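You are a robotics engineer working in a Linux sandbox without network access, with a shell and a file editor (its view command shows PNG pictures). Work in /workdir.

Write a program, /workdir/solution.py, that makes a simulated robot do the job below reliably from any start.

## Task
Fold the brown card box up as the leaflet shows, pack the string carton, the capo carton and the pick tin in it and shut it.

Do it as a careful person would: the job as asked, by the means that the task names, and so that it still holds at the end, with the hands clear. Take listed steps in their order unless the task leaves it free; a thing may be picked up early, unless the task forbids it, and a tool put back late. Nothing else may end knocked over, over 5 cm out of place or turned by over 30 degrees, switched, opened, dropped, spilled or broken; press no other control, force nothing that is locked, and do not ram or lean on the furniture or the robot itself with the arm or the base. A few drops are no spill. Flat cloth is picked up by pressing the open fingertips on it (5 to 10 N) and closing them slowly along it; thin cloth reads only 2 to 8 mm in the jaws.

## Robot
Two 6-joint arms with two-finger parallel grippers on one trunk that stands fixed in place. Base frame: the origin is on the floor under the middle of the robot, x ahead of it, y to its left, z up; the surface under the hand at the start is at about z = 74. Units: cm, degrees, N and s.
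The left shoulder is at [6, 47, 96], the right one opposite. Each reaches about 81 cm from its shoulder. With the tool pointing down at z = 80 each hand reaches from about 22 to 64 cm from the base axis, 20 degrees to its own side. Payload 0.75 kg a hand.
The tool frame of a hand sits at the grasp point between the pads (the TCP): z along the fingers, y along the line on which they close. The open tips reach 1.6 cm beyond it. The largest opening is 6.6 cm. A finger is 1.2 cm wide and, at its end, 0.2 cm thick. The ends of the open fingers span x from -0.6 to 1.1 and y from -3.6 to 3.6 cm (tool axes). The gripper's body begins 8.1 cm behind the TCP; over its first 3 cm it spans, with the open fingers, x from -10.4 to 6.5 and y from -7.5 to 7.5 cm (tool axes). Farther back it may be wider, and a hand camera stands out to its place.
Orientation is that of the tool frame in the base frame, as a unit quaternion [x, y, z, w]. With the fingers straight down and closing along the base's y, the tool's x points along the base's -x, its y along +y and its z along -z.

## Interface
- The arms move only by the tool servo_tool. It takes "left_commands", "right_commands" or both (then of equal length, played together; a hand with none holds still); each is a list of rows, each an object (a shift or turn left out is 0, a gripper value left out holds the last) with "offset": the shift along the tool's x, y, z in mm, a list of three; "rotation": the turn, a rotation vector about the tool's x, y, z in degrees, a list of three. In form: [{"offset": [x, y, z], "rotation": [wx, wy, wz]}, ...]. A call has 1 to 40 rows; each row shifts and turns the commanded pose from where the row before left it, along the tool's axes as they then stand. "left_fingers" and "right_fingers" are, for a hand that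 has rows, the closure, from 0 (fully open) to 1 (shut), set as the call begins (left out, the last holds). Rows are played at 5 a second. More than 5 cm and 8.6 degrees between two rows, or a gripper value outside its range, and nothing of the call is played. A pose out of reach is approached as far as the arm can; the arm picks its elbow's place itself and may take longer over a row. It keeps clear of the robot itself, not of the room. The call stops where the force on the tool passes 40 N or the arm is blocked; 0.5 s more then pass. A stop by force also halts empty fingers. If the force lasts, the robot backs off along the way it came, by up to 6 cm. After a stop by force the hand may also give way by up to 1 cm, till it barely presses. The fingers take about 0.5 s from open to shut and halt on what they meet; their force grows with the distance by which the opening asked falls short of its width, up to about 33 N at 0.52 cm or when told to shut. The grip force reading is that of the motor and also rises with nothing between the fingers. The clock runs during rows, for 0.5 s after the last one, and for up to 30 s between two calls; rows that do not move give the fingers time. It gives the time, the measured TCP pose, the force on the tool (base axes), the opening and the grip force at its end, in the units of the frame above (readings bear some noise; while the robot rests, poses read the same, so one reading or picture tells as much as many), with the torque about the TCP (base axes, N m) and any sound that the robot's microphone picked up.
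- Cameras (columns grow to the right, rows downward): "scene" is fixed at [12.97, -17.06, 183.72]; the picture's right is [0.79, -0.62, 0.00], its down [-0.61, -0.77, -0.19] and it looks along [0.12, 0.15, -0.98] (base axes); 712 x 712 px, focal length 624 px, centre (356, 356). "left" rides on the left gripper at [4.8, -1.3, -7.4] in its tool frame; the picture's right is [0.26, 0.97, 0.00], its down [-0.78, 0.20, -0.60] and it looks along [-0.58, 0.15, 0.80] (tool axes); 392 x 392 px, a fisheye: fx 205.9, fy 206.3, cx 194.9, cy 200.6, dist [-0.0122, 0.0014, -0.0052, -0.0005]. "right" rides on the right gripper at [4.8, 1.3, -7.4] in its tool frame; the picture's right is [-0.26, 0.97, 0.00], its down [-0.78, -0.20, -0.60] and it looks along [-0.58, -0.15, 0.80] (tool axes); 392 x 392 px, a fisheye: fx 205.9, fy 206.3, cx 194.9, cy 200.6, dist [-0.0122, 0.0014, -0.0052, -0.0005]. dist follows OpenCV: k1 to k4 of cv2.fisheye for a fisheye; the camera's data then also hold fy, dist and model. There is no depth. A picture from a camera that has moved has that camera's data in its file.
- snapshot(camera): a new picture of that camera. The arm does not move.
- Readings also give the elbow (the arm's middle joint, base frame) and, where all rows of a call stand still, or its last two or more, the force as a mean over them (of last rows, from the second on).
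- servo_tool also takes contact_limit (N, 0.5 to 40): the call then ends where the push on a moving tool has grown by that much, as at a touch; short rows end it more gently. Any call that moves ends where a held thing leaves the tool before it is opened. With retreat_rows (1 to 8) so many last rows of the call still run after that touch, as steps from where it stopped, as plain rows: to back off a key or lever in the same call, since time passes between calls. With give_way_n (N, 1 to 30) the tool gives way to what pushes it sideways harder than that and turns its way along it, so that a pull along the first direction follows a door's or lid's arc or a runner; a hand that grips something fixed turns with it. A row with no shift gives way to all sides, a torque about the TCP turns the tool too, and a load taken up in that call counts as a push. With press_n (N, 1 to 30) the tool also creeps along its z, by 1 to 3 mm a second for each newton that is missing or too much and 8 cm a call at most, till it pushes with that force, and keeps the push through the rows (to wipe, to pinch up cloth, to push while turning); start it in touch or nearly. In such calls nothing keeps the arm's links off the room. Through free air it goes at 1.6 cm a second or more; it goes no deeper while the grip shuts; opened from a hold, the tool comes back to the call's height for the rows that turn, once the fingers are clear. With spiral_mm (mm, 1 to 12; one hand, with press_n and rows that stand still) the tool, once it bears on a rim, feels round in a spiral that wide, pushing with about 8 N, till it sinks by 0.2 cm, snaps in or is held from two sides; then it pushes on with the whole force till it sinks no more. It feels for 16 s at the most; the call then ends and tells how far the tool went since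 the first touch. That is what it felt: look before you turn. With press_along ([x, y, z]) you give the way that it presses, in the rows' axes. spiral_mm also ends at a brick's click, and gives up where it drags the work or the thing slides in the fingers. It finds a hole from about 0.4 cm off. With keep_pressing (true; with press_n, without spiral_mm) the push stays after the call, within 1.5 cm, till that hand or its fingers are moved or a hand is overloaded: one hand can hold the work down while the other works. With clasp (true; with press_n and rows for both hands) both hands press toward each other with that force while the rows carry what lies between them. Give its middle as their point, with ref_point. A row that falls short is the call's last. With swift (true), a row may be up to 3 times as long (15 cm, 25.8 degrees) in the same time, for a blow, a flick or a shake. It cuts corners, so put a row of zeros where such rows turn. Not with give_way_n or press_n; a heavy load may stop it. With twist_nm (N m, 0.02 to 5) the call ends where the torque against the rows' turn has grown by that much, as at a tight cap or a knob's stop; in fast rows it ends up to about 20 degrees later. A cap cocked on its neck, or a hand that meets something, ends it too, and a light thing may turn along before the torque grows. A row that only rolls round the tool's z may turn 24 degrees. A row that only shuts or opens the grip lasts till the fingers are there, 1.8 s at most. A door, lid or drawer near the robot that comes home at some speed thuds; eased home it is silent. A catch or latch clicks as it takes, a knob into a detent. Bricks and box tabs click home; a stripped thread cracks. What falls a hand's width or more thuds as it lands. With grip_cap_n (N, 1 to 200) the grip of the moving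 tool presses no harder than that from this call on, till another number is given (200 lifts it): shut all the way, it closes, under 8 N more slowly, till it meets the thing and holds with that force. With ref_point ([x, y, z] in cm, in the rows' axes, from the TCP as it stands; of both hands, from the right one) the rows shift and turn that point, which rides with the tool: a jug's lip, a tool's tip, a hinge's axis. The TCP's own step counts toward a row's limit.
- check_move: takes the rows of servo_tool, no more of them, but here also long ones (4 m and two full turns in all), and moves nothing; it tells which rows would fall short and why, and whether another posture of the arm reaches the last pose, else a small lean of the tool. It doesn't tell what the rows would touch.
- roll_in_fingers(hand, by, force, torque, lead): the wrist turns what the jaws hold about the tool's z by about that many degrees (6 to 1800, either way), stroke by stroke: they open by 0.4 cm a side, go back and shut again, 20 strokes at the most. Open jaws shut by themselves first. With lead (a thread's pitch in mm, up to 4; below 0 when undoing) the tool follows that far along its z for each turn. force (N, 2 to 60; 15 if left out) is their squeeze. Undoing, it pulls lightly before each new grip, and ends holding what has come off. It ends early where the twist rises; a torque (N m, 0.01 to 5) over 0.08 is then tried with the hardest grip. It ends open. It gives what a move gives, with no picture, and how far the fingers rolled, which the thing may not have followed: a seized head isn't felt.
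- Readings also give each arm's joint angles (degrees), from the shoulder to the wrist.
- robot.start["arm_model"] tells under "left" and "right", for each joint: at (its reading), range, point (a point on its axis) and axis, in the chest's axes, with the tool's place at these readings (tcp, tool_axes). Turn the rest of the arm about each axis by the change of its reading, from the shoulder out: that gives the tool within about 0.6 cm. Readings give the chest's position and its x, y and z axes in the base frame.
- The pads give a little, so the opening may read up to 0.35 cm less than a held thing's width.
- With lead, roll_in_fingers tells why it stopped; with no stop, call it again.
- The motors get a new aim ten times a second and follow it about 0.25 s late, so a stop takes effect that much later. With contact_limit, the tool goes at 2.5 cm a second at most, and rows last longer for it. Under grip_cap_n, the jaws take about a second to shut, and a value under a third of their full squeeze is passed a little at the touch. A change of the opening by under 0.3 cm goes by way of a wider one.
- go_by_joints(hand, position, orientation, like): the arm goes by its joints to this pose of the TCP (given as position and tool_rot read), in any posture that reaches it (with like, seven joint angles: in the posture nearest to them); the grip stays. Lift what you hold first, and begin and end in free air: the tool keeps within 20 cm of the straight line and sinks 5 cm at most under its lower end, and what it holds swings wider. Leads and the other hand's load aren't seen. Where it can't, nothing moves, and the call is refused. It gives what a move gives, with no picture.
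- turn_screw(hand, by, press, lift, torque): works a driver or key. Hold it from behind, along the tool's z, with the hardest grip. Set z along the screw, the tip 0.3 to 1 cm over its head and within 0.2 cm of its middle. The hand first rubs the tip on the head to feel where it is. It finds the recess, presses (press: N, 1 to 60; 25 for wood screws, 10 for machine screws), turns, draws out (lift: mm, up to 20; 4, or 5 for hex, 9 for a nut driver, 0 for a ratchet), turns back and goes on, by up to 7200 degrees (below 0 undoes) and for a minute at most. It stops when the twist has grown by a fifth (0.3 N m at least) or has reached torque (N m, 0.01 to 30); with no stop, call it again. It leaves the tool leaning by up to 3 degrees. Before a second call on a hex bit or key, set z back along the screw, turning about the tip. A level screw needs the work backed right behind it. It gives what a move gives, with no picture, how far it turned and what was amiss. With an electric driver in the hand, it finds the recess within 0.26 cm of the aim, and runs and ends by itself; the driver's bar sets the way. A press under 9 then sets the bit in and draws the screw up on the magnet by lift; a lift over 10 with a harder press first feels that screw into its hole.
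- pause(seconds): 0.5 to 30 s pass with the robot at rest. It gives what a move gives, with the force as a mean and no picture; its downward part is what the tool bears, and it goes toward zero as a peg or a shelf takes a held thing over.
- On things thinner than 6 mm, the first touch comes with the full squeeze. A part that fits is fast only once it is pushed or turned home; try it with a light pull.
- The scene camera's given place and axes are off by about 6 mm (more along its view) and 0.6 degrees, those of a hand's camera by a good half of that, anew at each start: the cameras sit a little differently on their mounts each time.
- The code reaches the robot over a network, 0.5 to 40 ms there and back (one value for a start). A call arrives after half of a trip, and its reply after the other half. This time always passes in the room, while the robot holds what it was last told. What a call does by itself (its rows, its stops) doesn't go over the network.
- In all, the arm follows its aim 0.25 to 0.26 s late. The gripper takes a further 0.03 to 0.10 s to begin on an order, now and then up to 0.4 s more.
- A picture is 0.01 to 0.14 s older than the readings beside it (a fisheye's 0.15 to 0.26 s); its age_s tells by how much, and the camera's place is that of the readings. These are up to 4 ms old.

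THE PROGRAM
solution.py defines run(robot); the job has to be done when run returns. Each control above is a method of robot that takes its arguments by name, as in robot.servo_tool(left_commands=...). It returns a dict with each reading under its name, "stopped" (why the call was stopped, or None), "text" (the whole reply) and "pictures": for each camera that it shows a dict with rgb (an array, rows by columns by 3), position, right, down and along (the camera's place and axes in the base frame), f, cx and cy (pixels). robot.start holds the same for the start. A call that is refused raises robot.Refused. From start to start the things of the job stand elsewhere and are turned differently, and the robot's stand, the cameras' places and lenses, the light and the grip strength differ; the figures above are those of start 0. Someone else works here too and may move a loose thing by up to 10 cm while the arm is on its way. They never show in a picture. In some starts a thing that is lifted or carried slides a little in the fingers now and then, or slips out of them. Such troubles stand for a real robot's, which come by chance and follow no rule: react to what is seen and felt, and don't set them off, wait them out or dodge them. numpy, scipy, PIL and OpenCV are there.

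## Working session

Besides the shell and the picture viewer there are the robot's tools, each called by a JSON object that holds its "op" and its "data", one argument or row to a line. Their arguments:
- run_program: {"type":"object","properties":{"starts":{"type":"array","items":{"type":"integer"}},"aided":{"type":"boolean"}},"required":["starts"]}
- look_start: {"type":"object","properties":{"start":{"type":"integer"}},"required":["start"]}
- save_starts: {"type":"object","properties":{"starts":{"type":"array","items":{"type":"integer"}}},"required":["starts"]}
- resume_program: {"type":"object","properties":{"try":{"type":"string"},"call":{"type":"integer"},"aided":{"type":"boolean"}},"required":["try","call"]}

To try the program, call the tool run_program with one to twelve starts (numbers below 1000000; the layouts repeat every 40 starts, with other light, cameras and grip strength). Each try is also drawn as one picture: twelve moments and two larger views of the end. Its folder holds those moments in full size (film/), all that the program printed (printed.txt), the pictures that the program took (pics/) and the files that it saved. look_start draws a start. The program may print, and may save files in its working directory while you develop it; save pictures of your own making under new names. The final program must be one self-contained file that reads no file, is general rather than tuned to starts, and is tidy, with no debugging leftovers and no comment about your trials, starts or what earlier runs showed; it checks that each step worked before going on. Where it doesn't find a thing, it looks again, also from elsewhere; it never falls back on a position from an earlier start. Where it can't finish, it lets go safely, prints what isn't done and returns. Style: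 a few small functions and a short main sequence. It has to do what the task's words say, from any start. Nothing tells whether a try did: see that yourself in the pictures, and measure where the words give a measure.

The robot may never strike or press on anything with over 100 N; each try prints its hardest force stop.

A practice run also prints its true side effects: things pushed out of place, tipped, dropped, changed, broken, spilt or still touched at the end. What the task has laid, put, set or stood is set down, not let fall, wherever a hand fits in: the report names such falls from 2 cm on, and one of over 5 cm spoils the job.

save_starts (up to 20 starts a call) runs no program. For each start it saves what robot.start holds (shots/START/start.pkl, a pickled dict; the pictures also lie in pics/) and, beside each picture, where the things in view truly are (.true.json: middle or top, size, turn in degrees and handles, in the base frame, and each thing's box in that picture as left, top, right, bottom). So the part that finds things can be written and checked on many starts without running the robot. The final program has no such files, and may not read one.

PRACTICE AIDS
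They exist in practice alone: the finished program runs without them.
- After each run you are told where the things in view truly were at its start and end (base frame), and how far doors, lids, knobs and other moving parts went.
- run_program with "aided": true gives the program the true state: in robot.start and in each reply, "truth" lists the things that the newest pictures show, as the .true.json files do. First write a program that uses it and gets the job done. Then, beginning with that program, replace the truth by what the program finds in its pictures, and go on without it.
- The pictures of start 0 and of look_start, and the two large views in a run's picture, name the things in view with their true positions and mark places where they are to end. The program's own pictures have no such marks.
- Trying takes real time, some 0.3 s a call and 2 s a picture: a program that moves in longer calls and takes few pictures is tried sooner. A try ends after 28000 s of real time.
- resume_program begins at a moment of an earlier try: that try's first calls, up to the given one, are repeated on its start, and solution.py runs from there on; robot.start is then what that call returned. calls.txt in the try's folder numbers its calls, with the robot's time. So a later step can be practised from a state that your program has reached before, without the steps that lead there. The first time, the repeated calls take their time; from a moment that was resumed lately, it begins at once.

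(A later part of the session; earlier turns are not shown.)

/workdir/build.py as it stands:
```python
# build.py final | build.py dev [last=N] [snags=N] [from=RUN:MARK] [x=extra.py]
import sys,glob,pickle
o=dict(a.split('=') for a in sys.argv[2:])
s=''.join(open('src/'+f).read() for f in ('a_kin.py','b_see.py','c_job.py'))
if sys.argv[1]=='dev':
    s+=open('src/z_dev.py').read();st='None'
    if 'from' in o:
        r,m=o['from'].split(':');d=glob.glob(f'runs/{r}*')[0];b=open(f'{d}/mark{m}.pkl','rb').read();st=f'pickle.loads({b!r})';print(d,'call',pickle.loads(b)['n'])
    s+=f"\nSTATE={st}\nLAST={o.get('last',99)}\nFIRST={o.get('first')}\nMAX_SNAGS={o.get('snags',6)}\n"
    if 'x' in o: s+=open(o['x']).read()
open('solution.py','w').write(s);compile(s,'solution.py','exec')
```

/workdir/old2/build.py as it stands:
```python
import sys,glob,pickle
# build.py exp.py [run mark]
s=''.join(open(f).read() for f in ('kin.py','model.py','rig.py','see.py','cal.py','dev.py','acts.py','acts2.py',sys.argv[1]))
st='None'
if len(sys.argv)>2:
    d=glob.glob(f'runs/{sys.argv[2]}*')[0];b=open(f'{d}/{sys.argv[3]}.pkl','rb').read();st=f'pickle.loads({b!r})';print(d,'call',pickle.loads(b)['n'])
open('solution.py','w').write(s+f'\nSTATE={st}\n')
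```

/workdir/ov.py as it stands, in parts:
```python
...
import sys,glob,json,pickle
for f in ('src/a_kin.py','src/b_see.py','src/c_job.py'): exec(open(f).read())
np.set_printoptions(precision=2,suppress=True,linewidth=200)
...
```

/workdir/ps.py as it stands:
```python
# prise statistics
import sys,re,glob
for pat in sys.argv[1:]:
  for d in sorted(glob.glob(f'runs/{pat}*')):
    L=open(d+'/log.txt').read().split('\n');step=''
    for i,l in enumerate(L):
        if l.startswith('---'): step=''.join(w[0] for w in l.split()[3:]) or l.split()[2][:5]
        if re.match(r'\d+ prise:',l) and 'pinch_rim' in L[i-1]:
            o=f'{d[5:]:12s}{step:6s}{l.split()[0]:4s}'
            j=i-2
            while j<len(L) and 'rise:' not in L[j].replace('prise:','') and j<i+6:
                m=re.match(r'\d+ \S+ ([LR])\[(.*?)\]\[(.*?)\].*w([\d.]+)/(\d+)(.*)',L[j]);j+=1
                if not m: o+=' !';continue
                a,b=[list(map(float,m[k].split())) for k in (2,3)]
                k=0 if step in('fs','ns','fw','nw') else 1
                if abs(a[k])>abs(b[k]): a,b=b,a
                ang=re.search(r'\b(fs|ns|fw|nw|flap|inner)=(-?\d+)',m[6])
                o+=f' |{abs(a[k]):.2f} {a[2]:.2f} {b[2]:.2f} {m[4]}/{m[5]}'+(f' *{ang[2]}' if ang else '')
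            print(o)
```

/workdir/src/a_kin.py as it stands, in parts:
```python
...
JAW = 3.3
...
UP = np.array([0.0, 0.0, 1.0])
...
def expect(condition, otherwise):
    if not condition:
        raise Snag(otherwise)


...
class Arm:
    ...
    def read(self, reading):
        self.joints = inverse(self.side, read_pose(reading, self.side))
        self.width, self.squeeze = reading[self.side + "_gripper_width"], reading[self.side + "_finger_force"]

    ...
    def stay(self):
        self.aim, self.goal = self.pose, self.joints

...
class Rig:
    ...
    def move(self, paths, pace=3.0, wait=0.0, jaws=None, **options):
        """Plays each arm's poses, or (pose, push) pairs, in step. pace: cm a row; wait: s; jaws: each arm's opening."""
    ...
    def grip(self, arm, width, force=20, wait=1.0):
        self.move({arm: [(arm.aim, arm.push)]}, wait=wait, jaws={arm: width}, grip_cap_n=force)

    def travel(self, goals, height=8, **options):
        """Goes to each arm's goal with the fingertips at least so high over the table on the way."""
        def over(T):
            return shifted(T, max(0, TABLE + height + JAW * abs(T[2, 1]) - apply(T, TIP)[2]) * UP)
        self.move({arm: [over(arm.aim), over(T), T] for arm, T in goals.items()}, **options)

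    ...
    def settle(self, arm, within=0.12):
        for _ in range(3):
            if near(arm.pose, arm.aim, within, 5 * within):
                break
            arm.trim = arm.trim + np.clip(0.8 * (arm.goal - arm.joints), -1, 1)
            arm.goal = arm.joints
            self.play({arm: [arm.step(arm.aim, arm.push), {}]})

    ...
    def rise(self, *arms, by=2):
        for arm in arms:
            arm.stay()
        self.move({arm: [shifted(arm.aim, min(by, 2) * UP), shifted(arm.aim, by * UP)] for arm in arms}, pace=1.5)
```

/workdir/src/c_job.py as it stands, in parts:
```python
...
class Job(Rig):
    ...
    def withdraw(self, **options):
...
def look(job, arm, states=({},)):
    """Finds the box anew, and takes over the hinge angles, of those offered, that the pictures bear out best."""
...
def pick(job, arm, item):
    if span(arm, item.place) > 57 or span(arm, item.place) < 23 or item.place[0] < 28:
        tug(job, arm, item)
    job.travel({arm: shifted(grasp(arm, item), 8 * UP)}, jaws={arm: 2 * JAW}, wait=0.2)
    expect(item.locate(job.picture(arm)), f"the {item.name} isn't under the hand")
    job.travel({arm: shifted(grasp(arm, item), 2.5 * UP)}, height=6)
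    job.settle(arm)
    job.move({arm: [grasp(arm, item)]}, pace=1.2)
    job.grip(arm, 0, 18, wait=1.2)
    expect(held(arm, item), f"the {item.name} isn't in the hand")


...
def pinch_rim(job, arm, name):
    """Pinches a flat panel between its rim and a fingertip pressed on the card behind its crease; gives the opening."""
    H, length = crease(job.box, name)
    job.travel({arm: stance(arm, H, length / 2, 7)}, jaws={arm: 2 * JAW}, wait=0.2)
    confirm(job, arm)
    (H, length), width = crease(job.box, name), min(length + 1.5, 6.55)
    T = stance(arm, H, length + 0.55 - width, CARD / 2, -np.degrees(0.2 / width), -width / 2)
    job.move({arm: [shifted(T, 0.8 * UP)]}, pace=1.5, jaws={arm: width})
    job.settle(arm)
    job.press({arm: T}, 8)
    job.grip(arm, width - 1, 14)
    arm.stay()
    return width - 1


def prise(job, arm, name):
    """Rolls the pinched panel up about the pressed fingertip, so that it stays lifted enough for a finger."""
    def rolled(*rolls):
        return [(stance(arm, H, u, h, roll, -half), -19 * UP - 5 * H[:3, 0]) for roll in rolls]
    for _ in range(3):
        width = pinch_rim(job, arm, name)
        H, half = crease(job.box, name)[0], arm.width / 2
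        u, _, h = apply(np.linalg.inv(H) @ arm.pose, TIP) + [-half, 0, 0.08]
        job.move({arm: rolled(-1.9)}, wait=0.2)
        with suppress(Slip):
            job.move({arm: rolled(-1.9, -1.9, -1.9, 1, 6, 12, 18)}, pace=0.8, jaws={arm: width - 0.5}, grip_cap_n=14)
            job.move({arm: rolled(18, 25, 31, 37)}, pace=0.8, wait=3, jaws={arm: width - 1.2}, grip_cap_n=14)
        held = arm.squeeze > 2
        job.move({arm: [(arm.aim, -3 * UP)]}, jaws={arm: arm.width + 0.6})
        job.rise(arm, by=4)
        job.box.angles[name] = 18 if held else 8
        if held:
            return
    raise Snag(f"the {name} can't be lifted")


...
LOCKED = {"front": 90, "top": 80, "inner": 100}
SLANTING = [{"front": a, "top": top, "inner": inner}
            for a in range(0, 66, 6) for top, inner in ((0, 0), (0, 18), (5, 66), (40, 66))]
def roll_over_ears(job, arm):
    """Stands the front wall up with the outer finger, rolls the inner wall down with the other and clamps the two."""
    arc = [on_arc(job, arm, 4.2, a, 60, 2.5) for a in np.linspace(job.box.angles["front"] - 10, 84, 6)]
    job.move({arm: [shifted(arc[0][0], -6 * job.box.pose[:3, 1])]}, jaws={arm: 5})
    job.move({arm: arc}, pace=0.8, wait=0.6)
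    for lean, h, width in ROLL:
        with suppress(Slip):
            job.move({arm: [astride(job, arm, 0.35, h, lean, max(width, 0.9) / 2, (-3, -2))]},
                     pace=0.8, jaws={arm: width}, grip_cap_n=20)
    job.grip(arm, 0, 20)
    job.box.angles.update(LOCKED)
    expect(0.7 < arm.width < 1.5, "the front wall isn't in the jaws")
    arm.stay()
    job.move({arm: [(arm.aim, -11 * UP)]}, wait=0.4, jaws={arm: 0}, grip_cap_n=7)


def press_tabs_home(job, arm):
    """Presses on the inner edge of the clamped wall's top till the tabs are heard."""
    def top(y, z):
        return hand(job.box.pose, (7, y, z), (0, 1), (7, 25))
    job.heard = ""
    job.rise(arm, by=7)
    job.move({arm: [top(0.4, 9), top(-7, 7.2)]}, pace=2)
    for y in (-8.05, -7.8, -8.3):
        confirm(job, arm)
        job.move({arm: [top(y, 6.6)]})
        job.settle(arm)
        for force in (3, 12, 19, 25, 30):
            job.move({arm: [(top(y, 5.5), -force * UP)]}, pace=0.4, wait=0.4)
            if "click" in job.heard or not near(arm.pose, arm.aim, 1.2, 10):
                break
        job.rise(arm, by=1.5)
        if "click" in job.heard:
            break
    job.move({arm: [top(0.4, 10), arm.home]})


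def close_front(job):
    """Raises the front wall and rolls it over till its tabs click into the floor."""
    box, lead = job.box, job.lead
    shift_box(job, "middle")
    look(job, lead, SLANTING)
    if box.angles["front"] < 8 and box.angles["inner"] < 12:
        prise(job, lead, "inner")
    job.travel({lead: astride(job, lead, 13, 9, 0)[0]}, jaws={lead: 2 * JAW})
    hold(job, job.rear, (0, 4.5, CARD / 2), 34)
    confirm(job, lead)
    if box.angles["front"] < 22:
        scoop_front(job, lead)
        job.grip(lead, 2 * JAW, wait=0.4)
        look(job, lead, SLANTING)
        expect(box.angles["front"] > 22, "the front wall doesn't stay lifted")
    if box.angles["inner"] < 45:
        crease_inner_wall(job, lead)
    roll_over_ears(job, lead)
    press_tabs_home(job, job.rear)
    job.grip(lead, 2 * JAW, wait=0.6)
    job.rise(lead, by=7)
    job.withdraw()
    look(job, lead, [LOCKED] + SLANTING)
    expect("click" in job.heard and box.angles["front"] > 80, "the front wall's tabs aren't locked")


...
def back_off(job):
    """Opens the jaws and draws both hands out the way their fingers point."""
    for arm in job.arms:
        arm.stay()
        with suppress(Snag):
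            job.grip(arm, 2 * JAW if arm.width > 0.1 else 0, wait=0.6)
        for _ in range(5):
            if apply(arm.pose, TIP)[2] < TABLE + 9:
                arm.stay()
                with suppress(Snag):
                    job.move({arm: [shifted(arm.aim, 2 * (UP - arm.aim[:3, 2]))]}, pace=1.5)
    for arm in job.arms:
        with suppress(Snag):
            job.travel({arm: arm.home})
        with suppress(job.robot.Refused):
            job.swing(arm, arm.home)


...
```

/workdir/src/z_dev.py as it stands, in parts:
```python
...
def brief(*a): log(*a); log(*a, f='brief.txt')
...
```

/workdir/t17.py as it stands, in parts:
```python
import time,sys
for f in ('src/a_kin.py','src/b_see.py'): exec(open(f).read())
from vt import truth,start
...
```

```bash
cd /workdir && for r in 067_start25 065_start32 064_start1 064_start32; do ./L $r 6 | grep -A30 "roll_over_ears:11[23][71]\|roll_over_ears:1[0-9]*7 " | grep -v LOOK | grep "press_tabs\|heard\|roll_over" | cut -c1-150; echo; done
```

```text
309 roll_over_ears:1121 R[-4.97 -16.   6.17][-5.01 -18.51  1.88] e[0.02 -0.05 0.09] F[6 0 4] w4.97/0  
310 roll_over_ears:1122 R[-5.31 -7.04 8.53][-5.36 -9.56 4.16] e[-0.31 -0.46 0.01] F[2 -5 -1] w5.04/2  front=80
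311 roll_over_ears:1125 R[-5.05 -5.2  7.27][-5.08 -8.9  4.14] e[-0.06 0.1 -0.04] F[-1 -1 -3] w4.85/1  inner=69 front=90
312 roll_over_ears:1125 R[-5.08 -4.7  6.06][-5.08 -8.8  4.11] e[-0.08 0.2  0.13] F[7 -7 4] w4.54/1  top=5 inner=85
313 roll_over_ears:1125 R[-5.22 -4.79 4.39][-5.21 -8.82 3.62] e[-0.2  0.15 0.35] F[6 -8 5] w4.11/1  top=8 inner=106 nfe=90
314 roll_over_ears:1125 R[-5.29 -5.33 3.29][-5.29 -8.81 3.01] e[-0.27 0.12 0.43] F[6 -9 7] w3.49/3  inner=122
315 roll_over_ears:1125 R[-5.34 -5.62 2.66][-5.34 -8.76 2.62] e[-0.33 0.24 0.84] F[8 -10 10] w3.14/6  top=14 inner=126 fs=86
316 roll_over_ears:1125 R[-5.38 -6.06 2.58][-5.39 -8.75 2.55] e[-0.36 0.38 1.07] F[-2 0 8] w2.69/14  top=18
317 roll_over_ears:1125 R[-5.37 -6.59 2.57][-5.38 -8.76 2.54] e[-0.34 0.51 1.06] F[-4 2 4] w2.17/16  top=26
318 roll_over_ears:1125 R[-5.36 -6.9  2.57][-5.36 -8.73 2.53] e[-0.32 0.7  1.06] F[-6 4 3] w1.83/17  top=33 fs=87
319 roll_over_ears:1127 R[-5.37 -7.47 2.57][-5.37 -8.76 2.54] e[-0.34 0.41 1.06] F[0 -1 2] w1.29/17  top=45 inner=124
320 roll_over_ears:1131 R[-5.36 -7.54 2.53][-5.37 -8.79 2.51] e[0.01 -0.05 -0.03] F[-6 5 7] w1.25/6  top=49 inner=122
322 press_tabs_home:1140 L[7.01 -6.67 6.84] e[0.  0.32 -0.36] F[4 12 2] w0.07/0  top=52
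325 press_tabs_home:1143 L[6.92 -7.74 6.31] e[-0.09 0.29 -0.29] F[4 12 1] w0.07/0  top=54 fs=88
329 press_tabs_home:1146 L[6.94 -8.  5.68] e[-0.05 0.05 0.18] F[1 6 8] w0.07/0  
330 press_tabs_home:1146 L[6.91 -8.15 5.65] e[-0.07 -0.09 0.15] F[-1 -2 17] w0.04/0  top=59 inner=120 back=-2 box(38.7,-1.8,7,2)
331 press_tabs_home:1146 L[6.89 -8.18 5.63] e[-0.09 -0.11 0.13] F[0 0 24] w0.03/0  top=61
332 press_tabs_home:1146 L[6.89 -8.1  5.56] e[-0.1 -0.04 0.06] F[4 14 29] w0.01/0  top=70 inner=110 box(38.7,-1.9,7,2)
  ! 333 heard: click, click
333 press_tabs_home:1146 L[6.88 -8.07 5.42] e[-0.11 -0.02 -0.09] F[3 11 33] w0.01/0  top=81 inner=100 ns=89 fs=89 box(38.7,-1.9,7,1)
335 press_tabs_home:1152 L[5.59 30.2 24.18] e[-0.23 0.11 0.33] F[-4 -5 0] w0.03/0  

326 roll_over_ears:1121 L[-4.85 -18.72  1.67][-4.84 -16.17  5.99] e[0.16 -0.23 -0.09] F[6 0 4] w5.02/0  
327 roll_over_ears:1122 L[-5.39 -9.5  4.24][-5.38 -6.91 8.64] e[-0.37 -0.36 0.11] F[5 -5 1] w5.10/2  front=83
328 roll_over_ears:1125 L[-5.05 -9.05 4.05][-5.05 -5.36 7.13] e[-0.05 -0.04 -0.15] F[1 -3 -3] w4.81/0  front=89 top=3 inner=72
329 roll_over_ears:1125 L[-5.  -8.95 4.03][-5.01 -4.82 5.96] e[-0.  0.07 0.05] F[9 -7 3] w4.56/0  front=90 top=6 inner=86
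330 roll_over_ears:1125 L[-5.07 -8.93 3.58][-5.08 -4.83 4.34] e[-0.07 0.09 0.31] F[8 -8 5] w4.17/1  top=8 inner=106
331 roll_over_ears:1125 L[-5.16 -8.93 3.12][-5.17 -5.29 3.39] e[-0.15 0.08 0.53] F[8 -9 8] w3.65/2  inner=120
333 roll_over_ears:1125 L[-5.22 -8.83 2.53][-5.25 -5.73 2.66] e[0.05 -0.01 -0.05] F[-10  9  0] w3.11/1  
334 roll_over_ears:1125 L[-5.25 -8.77 2.38][-5.25 -6.32 2.43] e[-0.22 0.22 0.91] F[-2 1 8] w2.45/3  top=20 inner=131
335 roll_over_ears:1125 L[-5.17 -8.75 2.26][-5.16 -6.77 2.29] e[-0.14 0.42 0.78] F[-10  6  3] w1.98/12  top=30 inner=128
336 roll_over_ears:1125 L[-5.15 -8.73 2.28][-5.15 -7.09 2.31] e[-0.12 0.62 0.8] F[-3 1 0] w1.64/18  top=36
337 roll_over_ears:1127 L[-5.15 -8.69 2.2][-5.14 -7.65 2.22] e[-0.13 0.36 0.71] F[-9 4 2] w1.04/20  top=50 inner=124 box(39.7,1.3,174,0)
338 roll_over_ears:1131 L[-5.14 -8.21 2.17] e[0.01 -0.04 -0.04] F[-1 1 3] w1.00/7  top=55 inner=122
340 press_tabs_home:1140 R[6.96 -6.94 6.89] e[-0.04 0.05 -0.31] F[4 10 1] w0.00/16  top=60 inner=120 box(39.7,1.4,174,0)
343 press_tabs_home:1143 R[6.98 -7.97 6.28] e[-0.02 0.06 -0.32] F[4 11 1] w0.00/16   box(39.6,1.4,174,0)
347 press_tabs_home:1146 R[6.88 -7.85 5.51] e[-0.12 0.19 0.01] F[2 4 8] w0.00/15  back=-1 box(39.6,1.4,174,1)
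348 press_tabs_home:1146 R[6.9 -8.07 5.46] e[-0.1 -0.01 -0.04] F[4 8 18] w0.00/15  top=62 inner=118 box(39.6,1.4,174,2)
349 press_tabs_home:1146 R[6.9 -8.08 5.44] e[-0.1 -0.02 -0.06] F[3 6 25] w0.00/16  
350 press_tabs_home:1146 R[6.91 -8.11 5.42] e[-0.09 -0.05 -0.08] F[2 3 31] w0.00/16  top=67 inner=113 box(39.6,1.5,174,2)
  ! 351 heard: click, click
351 press_tabs_home:1146 R[6.91 -8.06 5.27] e[-0.09 -0.  -0.23] F[1 4 34] w0.00/15  ns=89 top=80 back=-2 fs=89 inner=100 box(39.7,1.5,174,2)
353 press_tabs_home:1152 R[6.52 28.67 23.79] e[0.4 -0.16 -0.07] F[-3 -6 1] w0.00/15  

285 roll_over_ears:1087 L[-5.02 -18.45  1.69][-4.99 -15.95  5.95] e[0.01 0.01 -0.1] F[7 -1 3] w4.94/0  
286 roll_over_ears:1088 L[-5.52 -9.61 4.][-5.5 -7.07 8.33] e[-0.47 -0.51 -0.16] F[6 -7 0] w5.02/2  front=80
287 roll_over_ears:1091 L[-5.17 -8.89 4.06][-5.18 -5.26 7.15] e[-0.17 0.08 -0.14] F[0 -2 -3] w4.77/0  front=90 top=3 inner=71
288 roll_over_ears:1091 L[-5.12 -8.88 3.94][-5.11 -4.81 5.88] e[-0.13 0.1 -0.05] F[7 -9 4] w4.51/0  top=5 inner=87
289 roll_over_ears:1091 L[-5.21 -8.93 3.39][-5.2 -4.84 4.18] e[-0.21 0.07 0.12] F[8 -10  5] w4.17/2  top=8 inner=108
290 roll_over_ears:1091 L[-5.26 -8.93 2.77][-5.24 -5.33 3.08] e[-0.26 0.05 0.2] F[7 -10  6] w3.61/3  inner=123
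291 roll_over_ears:1091 L[-5.31 -8.9  2.24][-5.29 -5.75 2.29] e[-0.3  0.1  0.46] F[9 -12  9] w3.15/4  top=11 inner=132
292 roll_over_ears:1091 L[-5.28 -8.86 2.22][-5.26 -6.27 2.25] e[-0.26 0.22 0.74] F[-8 3 4] w2.59/11  top=18
293 roll_over_ears:1091 L[-5.31 -8.89 2.21][-5.28 -7.05 2.24] e[-0.29 0.21 0.73] F[-7 2 5] w1.84/12  fbe=89 top=33 inner=128
294 roll_over_ears:1091 L[-5.3 -8.91 2.18][-5.28 -7.62 2.2] e[-0.27 0.27 0.7] F[-7 3 2] w1.29/17  top=45 inner=126
295 roll_over_ears:1093 L[-5.28 -8.37 2.16] e[-0.27 0.16 0.67] F[-7 3 4] w0.98/17  top=53 inner=123
296 roll_over_ears:1097 L[-5.28 -8.88 2.14][-5.26 -7.87 2.16] e[0.  -0.01 -0.01] F[-3 2 5] w1.01/8  top=55 inner=122
298 press_tabs_home:1106 R[7.29 -6.86 7.11] e[0.28 0.13 -0.09] F[3 11 1] w0.02/26  top=58 inner=120
301 press_tabs_home:1109 R[7.19 -7.83 6.53] e[0.19 0.21 -0.07] F[4 12 2] w0.02/25  
305 press_tabs_home:1112 R[6.93 -8.09 5.55] e[-0.07 -0.03 0.05] F[-1 -2 8] w0.02/26  back=-2 top=59 box(38.3,1.9,174,1)
306 press_tabs_home:1112 R[6.92 -8.1  5.5] e[-0.09 -0.05 -0.] F[2 3 17] w0.02/26  top=63 inner=116
307 press_tabs_home:1112 R[6.91 -8.09 5.47] e[-0.1 -0.04 -0.03] F[4 11 24] w0.02/26  top=68 inner=112
  ! 308 heard: click, click
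308 press_tabs_home:1112 R[6.9 -8.09 5.34] e[-0.1 -0.04 -0.16] F[3 6 29] w0.02/26  top=80 inner=100 fs=89 ffe=90
310 press_tabs_home:1118 R[5.18 28.98 23.96] e[-0.31 -0.02 0.1] F[-4 -5 0] w0.02/26  

286 roll_over_ears:1087 L[-4.9 -18.54  1.64][-4.88 -16.06  5.95] e[0.1 -0.1 -0.14] F[7 0 4] w4.97/0  
287 roll_over_ears:1088 L[-5.41 -9.49 4.34][-5.4 -6.96 8.75] e[-0.39 -0.39 0.2] F[6 -6 1] w5.08/2  front=83
288 roll_over_ears:1091 L[-5.02 -9.06 4.21][-5.02 -5.4  7.32] e[-0.02 -0.07 0.02] F[0 -3 -3] w4.80/1  front=89 top=3 inner=70
289 roll_over_ears:1091 L[-4.98 -8.9  4.11][-4.97 -4.79 6.06] e[0.02 0.1 0.12] F[7 -7 4] w4.55/0  front=90 top=6 inner=85
290 roll_over_ears:1091 L[-5.07 -8.89 3.54][-5.07 -4.81 4.3] e[-0.07 0.11 0.26] F[8 -8 5] w4.15/0  top=8 inner=106
291 roll_over_ears:1091 L[-5.14 -8.89 2.98][-5.16 -5.26 3.26] e[-0.15 0.12 0.4] F[9 -8 6] w3.64/2  inner=121
292 roll_over_ears:1091 L[-4.72 -8.88 1.98][-4.71 -5.44 1.95] e[0.28 0.31 0.16] F[8 -10  7] w3.44/8  top=11 inner=132
293 roll_over_ears:1091 L[-4.78 -8.83 1.99][-4.77 -6.16 1.97] e[0.22 0.31 0.48] F[-4 2 4] w2.67/10  top=21 inner=130
294 roll_over_ears:1091 L[-4.77 -8.81 1.99][-4.77 -6.83 1.99] e[0.23 0.38 0.49] F[-6 3 3] w1.98/18  ns=88 top=32 inner=128
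295 roll_over_ears:1091 L[-4.79 -8.84 1.98][-4.78 -7.28 1.98] e[0.21 0.5 0.48] F[-6 4 2] w1.56/14  top=41 fs=88 inner=125
296 roll_over_ears:1093 L[-4.78 -8.83 1.93][-4.77 -7.74 1.93] e[0.23 0.27 0.43] F[-7 3 1] w1.09/15  top=52 inner=123
297 roll_over_ears:1097 L[-4.79 -8.35 1.92] e[-0.01 -0.06 -0.01] F[-1 1 2] w0.95/6  top=56 inner=121 box(39.3,1.8,174,0)
299 press_tabs_home:1106 R[6.89 -6.89 7.54] e[-0.1  0.1  0.34] F[3 7 1] w0.01/15  top=60 inner=120
302 press_tabs_home:1109 R[6.83 -7.84 6.84] e[-0.15 0.21 0.24] F[4 10 1] w0.01/15  
306 press_tabs_home:1112 R[7.07 -8.14 5.62] e[0.07 -0.09 0.12] F[4 8 11] w0.01/16  back=-1 box(39.1,1.8,174,1)
307 press_tabs_home:1112 R[7.08 -8.22 5.6] e[0.08 -0.16 0.1] F[0 2 18] w0.01/16  top=61 box(39.1,1.9,174,1)
308 press_tabs_home:1112 R[7.1 -8.23 5.57] e[0.09 -0.17 0.07] F[2 7 26] w0.01/16  top=62 inner=117 box(39.1,1.9,173,1)
309 press_tabs_home:1112 R[7.09 -8.22 5.53] e[0.09 -0.15 0.03] F[1 3 30] w0.01/16  top=66 inner=113
  ! 310 heard: click, click
310 press_tabs_home:1112 R[7.08 -8.18 5.36] e[0.07 -0.12 -0.14] F[4 14 36] w0.01/15  ns=89 top=81 fs=89 inner=99
312 press_tabs_home:1118 R[5.35 29.02 23.73] e[0.14 -0.25 -0.13] F[-3 -5 1] w0.01/16  
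```

```bash
cd /workdir && python3 - <<'EOF'
s=open('src/c_job.py').read()
s=s.replace("-np.degrees(0.2 / width), -width / 2)","-np.degrees(0.28 / width), -width / 2)")
s=s.replace("""        job.move({arm: rolled(-1.9)}, wait=0.2)""","""        level = -np.degrees(0.28 / arm.width)
        job.move({arm: rolled(level)}, wait=0.2)""")
s=s.replace("rolled(-1.9, -1.9, -1.9, 1, 6, 12, 18)","rolled(level, level, level, 0, 6, 12, 18)")
s=s.replace("(0, 1), (7, 25))","(0, 1), (14, 28))")
s=s.replace("""    expect(0.7 < arm.width < 1.5, "the front wall isn't in the jaws")
    arm.stay()
    job.move({arm: [(arm.aim, -11 * UP)]}, wait=0.4, jaws={arm: 0}, grip_cap_n=7)
""","""    expect(0.7 < arm.width < 1.7, "the front wall isn't in the jaws")


def draw_down(job, arm):
    \"\"\"Lets the clamping jaws slide down the front wall, which draws the inner wall toward its slots.\"\"\"
    arm.stay()
    job.move({arm: [(arm.aim, -26 * UP)]}, wait=2, jaws={arm: 0}, grip_cap_n=14)
""")
s=s.replace("""    job.heard = ""
    job.rise(arm, by=7)
""","""    job.heard = ""
    draw_down(job, job.lead)
    job.rise(arm, by=7)
""")
s=s.replace("""        job.settle(arm)
        for force in (3, 12, 19, 25, 30):
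            job.move({arm: [(top(y, 5.5), -force * UP)]}, pace=0.4, wait=0.4)""","""        job.settle(arm)
        draw_down(job, job.lead)
        for force in (3, 12, 19, 25, 29, 29):
            job.move({arm: [(top(y, 5.5), -force * UP)]}, pace=0.4, wait=force / 15)""")
open('src/c_job.py','w').write(s)
EOF
python3 build.py dev snags=1 from=067_start24:5 last=8
```

```text
runs/067_start24 call 240
```

{"op": "resume_program", "data": {
  "try": "067_start24",
  "call": 240,
  "aided": true
}}

```text
start 24: the program ran to its end; ended at 850 s after 158 calls; force stops 0; side effects: none; picture: runs/068_start24/film.png
truly, at the start (base frame, cm): brown card box middle [42.4, 11.0, 74.1], turned 163.0 degrees; string carton middle [45.9, -46.4, 74.8], turned 69.0 degrees; brown card box inside top [42.3, 10.8, 74.3], turned 163.0 degrees; capo carton middle [24.8, -44.6, 74.8], turned 77.0 degrees; pick tin middle [35.9, 42.7, 74.8], turned 127.0 degrees; brown card box right side middle [30.6, 14.6, 74.1], turned to 0.0 degrees (shut 90.0, open 0.0); brown card box right back ear middle [27.3, 3.9, 74.1], turned to 0.0 degrees (shut 90.0, open 0.0); brown card box back wall middle [39.0, 0.1, 74.1], turned to -0.0 degrees (shut 90.0, open 0.0); brown card box lid flap middle [32.8, -20.1, 74.1], turned to 0.0 degrees (shut 90.0, open 0.0); brown card box right front ear middle [34.0, 25.4, 74.1], turned to -0.0 degrees (shut 90.0, open 0.0); brown card box front wall middle [45.7, 21.8, 74.1], turned to -0.0 degrees (shut 90.0, open 0.0); brown card box lid middle [35.8, -10.2, 74.1], turned to 0.0 degrees (shut 90.0, open 0.0); brown card box right lid wing middle [25.0, -7.2, 74.1], turned to 0.0 degrees (shut 90.0, open 0.0); brown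 card box wall top middle [46.6, 24.6, 74.1], turned to -0.0 degrees (shut 90.0, open 0.0); brown card box left lid wing middle [46.5, -13.8, 74.1], turned to 0.0 degrees (shut 90.0, open 0.0); brown card box left side middle [54.1, 7.3, 74.1], turned to 0.0 degrees (shut 90.0, open 0.0)
truly, at the end (base frame, cm): brown card box middle [37.8, 0.9, 74.1], turned -174.0 degrees; string carton middle [45.9, -46.4, 74.8], turned 69.0 degrees; brown card box inside top [37.8, 0.7, 74.3], turned -174.0 degrees; pick tin middle [35.9, 42.7, 74.8], turned 127.0 degrees; brown card box lid middle [40.2, -21.1, 74.1], turned to 0.0 degrees (shut 90.0, open 0.0); brown card box lid flap middle [41.4, -31.4, 74.2], turned to 0.4 degrees (shut 90.0, open 0.0); brown card box left lid wing middle [49.3, -20.5, 76.2], turned to 92.2 degrees (shut 90.0, open 0.0); brown card box right lid wing middle [31.3, -22.5, 76.2], turned to 93.6 degrees (shut 90.0, open 0.0); brown card box back wall middle [39.0, -10.4, 74.1], turned to -0.0 degrees (shut 90.0, open 0.0); brown card box left back ear middle [45.4, -6.7, 76.9], turned to 88.4 degrees (shut 90.0, open 0.0); brown card box right back ear middle [26.8, -11.7, 74.2], turned to 0.4 degrees (shut 90.0, open 0.0); brown card box wall top middle [36.9, 9.2, 79.5], turned to 81.1 degrees (shut 90.0, open 0.0); brown card box front wall middle [36.8, 9.5, 76.8], turned to 89.5 degrees (shut 90.0, open 0.0); brown card box left side middle [47.4, 1.9, 76.8], turned to 88.8 degrees (shut 90.0, open 0.0); brown card box inner wall middle [36.9, 8.8, 76.9], turned to 98.1 degrees (shut 90.0, open 0.0); brown card box right front ear middle [24.3, 10.7, 74.2], turned to 0.8 degrees (shut 90.0, open 0.0)
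truly, parts that move: brown card box right side turns from 90 (shut) to 0 (open) degrees: 0 at the start, 0 to 0.4 on the way, 0.3 at the end; brown card box right back ear turns from 90 (shut) to 0 (open) degrees: 0 at the start, 0 to 0.7 on the way, 0.4 at the end; brown card box back wall turns from 90 (shut) to 0 (open) degrees: -0 at the start, -2.1 to 0.3 on the way, -0 at the end; brown card box lid flap turns from 90 (shut) to 0 (open) degrees: 0 at the start, 0 to 0.4 on the way, 0.4 at the end; brown card box right front ear turns from 90 (shut) to 0 (open) degrees: -0 at the start, -0 to 1.8 on the way, 0.8 at the end; brown card box front wall turns from 90 (shut) to 0 (open) degrees: -0 at the start, -1.1 to 90.6 on the way, 89.5 at the end; brown card box lid turns from 90 (shut) to 0 (open) degrees: 0 at the start, -0.2 to 0.9 on the way, 0 at the end; brown card box right lid wing turns from 90 (shut) to 0 (open) degrees: 0 at the start, 0 to 160.4 on the way, 93.6 at the end
```

```bash
cd /workdir && ./B 1 | grep -v "^[0-9]* LOOK \(close\|raise\|shut_lid:1258\)"; python3 ps.py 068; ./L 068 6 | grep -A60 "roll_over_ears:1128" | grep -v LOOK | cut -c1-150
```

```text
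== runs/068_start24
  ! 282 stopped in row 2 (left hand): the held thing left the tool; the commanded pose is now the measured one
  ! 283 stopped in row 3 (left hand): the held thing left the tool; the commanded pose is now the measured one
  ! 298 heard: click, click
DONE 6 close_front call 307 t648 real147
354 LOOK gauge:1032 n=485 moved[ 0.15  0.09 -1.19] err[ 0.41 -0.48 -0.63] fw 93.1/92.4 cpu2.7 
DONE 7 fold_up far wing call 354 t751 real235
397 LOOK gauge:1032 n=497 moved[-0.24  0.32  0.12] err[ 0.35 -0.51 -0.03] nw 95.5/93.6 cpu2.8 
DONE 8 fold_up near wing call 397 t848 real333
END nfe=1 front=90 nw=94 top=81 fw=92 fs=89 inner=98 ffe=90 fbe=88
068_start24 close 252  |13.97 0.20 -0.09 6.57/0 |14.50 0.20 -0.07 5.94/11 |14.68 0.19 -0.09 5.80/8 |14.62 0.21 1.92 5.73/12 *13 |14.57 0.25 3.57 5.60/14 *34 |14.46 0.22 3.87 6.08/0 *13
068_start24 fw    316  |8.46 0.13 -0.22 6.08/0 |9.09 0.07 -0.21 5.19/3 |9.24 0.07 -0.22 5.05/0 |9.33 0.11 1.51 4.71/4 *23 |9.54 0.17 2.32 3.59/0 *6 |9.48 0.21 2.70 4.13/0
068_start24 fw    331  |8.12 0.07 -0.21 6.08/0 |8.41 0.07 -0.19 5.43/11 |8.40 0.06 -0.21 5.46/11 |8.39 0.11 1.62 4.99/8 *30 |8.52 0.22 2.69 4.16/8 *42 |8.51 0.21 3.02 4.70/0 *19
068_start24 nw    378  |8.47 0.10 -0.19 6.06/0 |8.99 0.07 -0.18 5.14/1 |8.92 0.07 -0.21 5.16/1 |9.08 0.10 1.57 4.84/7 *24 |9.58 0.17 2.75 4.23/14 *41 |9.45 0.20 3.03 4.63/0 *18
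287 roll_over_ears:1128 L[-4.83 -8.06 2.14] e[0.18 0.49 0.65] F[-4 2 5] w0.87/16  top=54 inner=124 box(37.9,2.1,174,0)
288 draw_down:1136 L[-4.84 -8.15 2.1] e[-0.  -0.09 -0.04] F[-2 2 20] w0.83/14  top=60 inner=120
289 rise:324 R[0.11 4.3 6.77] e[0.06 -0.07 -0.47] F[1 0 -5] w0.00/16  
290 press_tabs_home:1146 R[7.14 -6.62 6.82] e[0.13 0.37 -0.38] F[3 10 2] w0.00/16  
293 press_tabs_home:1149 R[7.08 -7.71 6.29] e[0.07 0.32 -0.3] F[2 11 2] w0.00/16  
294 settle:313 R[6.99 -8.11 6.57] e[-0.02 -0.06 -0.03] F[2 10 2] w0.00/15  
295 draw_down:1136 L[-5.22 -8.51 2.06] e[0.  -0.01 -0.02] F[-4 4 22] w0.84/15  
296 press_tabs_home:1153 R[7.01 -8.16 5.6] e[0.01 -0.1  0.1] F[0 3 9] w0.00/16  back=-2 nfe=1 top=61 inner=119 box(37.9,2.1,174,1)
297 press_tabs_home:1153 R[6.99 -8.22 5.55] e[-0.  -0.17 0.05] F[2 9 18] w0.00/16  top=65 inner=114 box(37.9,2.2,174,1)
  ! 298 heard: click, click
298 press_tabs_home:1153 R[6.99 -8.24 5.39] e[-0.01 -0.18 -0.11] F[0 0 24] w0.00/15  top=82 fs=89 inner=98 box(37.9,2.2,174,2)
299 rise:324 R[6.89 -8.3  6.73] e[-0.1 -0.07 -0.16] F[0 0 -4] w0.00/16  back=-1 box(37.9,2.2,174,0)
300 press_tabs_home:1159 R[4.63 29.13 24.22] e[-0.34 -0.3  0.36] F[0 -1 -3] w0.00/16  
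301 close_front:1181 L[-4.63 -13.27  0.39][-4.67 -6.72 0.18] e[0.51 -1.44 -1.82] F[-2 -1 13] w6.56/0   box(38.0,1.6,173,0)
302 rise:324 L[-4.64 -13.42  7.06][-4.66 -6.81 6.81] e[-0.01 -0.11 -0.36] F[0 1 -5] w6.61/0   box(37.8,1.8,174,0)
303 withdraw:608 L[11.39 -27.65 23.94][10.62 -21.09 23.9] e[-0.22 -0.13 0.06] F[-5 5 0] w6.61/0  
DONE 6 close_front call 307 t648 real147
```

```bash
cd /workdir && python3 - <<'EOF'
s=open('src/c_job.py').read()
old="""    job.grip(lead, 2 * JAW, wait=0.6)
    job.rise(lead, by=7)
    job.withdraw()
    look(job, lead, [LOCKED] + SLANTING)"""
new="""    job.release(lead, 3)
    job.rise(lead, by=7)
    job.withdraw()
    look(job, lead, [LOCKED] + SLANTING)"""
assert old in s
s=s.replace(old,"""    job.move({lead: [lead.aim]}, wait=0.2)
    job.grip(lead, 2 * JAW, wait=0.6)
    job.rise(lead, by=7)
    job.withdraw()
    look(job, lead, [LOCKED] + SLANTING)""")
open('src/c_job.py','w').write(s)
EOF
sed -n '/^def draw_down/,/^# ------.* the lid/p' src/c_job.py; python3 build.py dev snags=4
```

```text
def draw_down(job, arm):
    """Lets the clamping jaws slide down the front wall, which draws the inner wall toward its slots."""
    arm.stay()
    job.move({arm: [(arm.aim, -26 * UP)]}, wait=2, jaws={arm: 0}, grip_cap_n=14)


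def press_tabs_home(job, arm):
    """Presses on the inner edge of the clamped wall's top till the tabs are heard."""
    def top(y, z):
        return hand(job.box.pose, (7, y, z), (0, 1), (14, 28))
    job.heard = ""
    draw_down(job, job.lead)
    job.rise(arm, by=7)
    job.move({arm: [top(0.4, 9), top(-7, 7.2)]}, pace=2)
    for y in (-8.05, -7.8, -8.3):
        confirm(job, arm)
        job.move({arm: [top(y, 6.6)]})
        job.settle(arm)
        draw_down(job, job.lead)
        for force in (3, 12, 19, 25, 29, 29):
            job.move({arm: [(top(y, 5.5), -force * UP)]}, pace=0.4, wait=force / 15)
            if "click" in job.heard or not near(arm.pose, arm.aim, 1.2, 10):
                break
        job.rise(arm, by=1.5)
        if "click" in job.heard:
            break
    job.move({arm: [top(0.4, 10), arm.home]})


def close_front(job):
    """Raises the front wall and rolls it over till its tabs click into the floor."""
    box, lead = job.box, job.lead
    shift_box(job, "middle")
    look(job, lead, SLANTING)
    if box.angles["front"] < 8 and box.angles["inner"] < 12:
        prise(job, lead, "inner")
    job.travel({lead: astride(job, lead, 13, 9, 0)[0]}, jaws={lead: 2 * JAW})
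    hold(job, job.rear, (0, 4.5, CARD / 2), 34)
    confirm(job, lead)
    if box.angles["front"] < 22:
        scoop_front(job, lead)
        job.grip(lead, 2 * JAW, wait=0.4)
        look(job, lead, SLANTING)
        expect(box.angles["front"] > 22, "the front wall doesn't stay lifted")
    if box.angles["inner"] < 45:
        crease_inner_wall(job, lead)
    roll_over_ears(job, lead)
    press_tabs_home(job, job.rear)
    job.move({lead: [lead.aim]}, wait=0.2)
    job.grip(lead, 2 * JAW, wait=0.6)
    job.rise(lead, by=7)
    job.withdraw()
    look(job, lead, [LOCKED] + SLANTING)
    expect("click" in job.heard and box.angles["front"] > 80, "the front wall's tabs aren't locked")


# ---------------------------------------------------------------- the lid
```

```bash
cd /workdir && python3 - <<'EOF'
s=open('src/c_job.py').read()
s=s.replace("""    job.move({lead: [lead.aim]}, wait=0.2)
    job.grip(lead, 2 * JAW, wait=0.6)
    job.rise(lead, by=7)""","""    job.release(lead)
    job.rise(lead, by=7)""")
s=s.replace("""        arm.stay()
        with suppress(Snag):
            job.grip(arm, 2 * JAW if arm.width > 0.1 else 0, wait=0.6)
""","""        with suppress(Snag):
            job.release(arm, 2 * JAW if arm.width > 0.1 else 0)
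""")
open('src/c_job.py','w').write(s)
s=open('src/a_kin.py').read()
s=s.replace("""    def travel(self, goals""","""    def release(self, arm, width=2 * JAW):
        arm.stay()
        self.move({arm: [arm.aim]}, wait=0.2)
        self.grip(arm, width, wait=0.6)

    def travel(self, goals""")
open('src/a_kin.py','w').write(s)
EOF
python3 build.py dev snags=5
cat > B <<'EOF'
#!/bin/bash
for d in $(ls -d runs/0* runs/1* 2>/dev/null | tail -${1:-1}); do echo "== $d"; grep -v "^[0-9]* LOOK \(close\|raise\|gauge\)\|^\[\|held thing left" $d/brief.txt | sed 's/approached as far as the arm can: row [0-9]* //; s/ real[0-9]*//; s/moved.*err/err/; s/cpu.*//' | awk '/^DONE/{printf "%s@%s/%s ", $2, $(NF-1), $NF; d=1; next} {if(d)print ""; d=0; print}' | cut -c1-260; done
EOF
```

```text
(no output)
```

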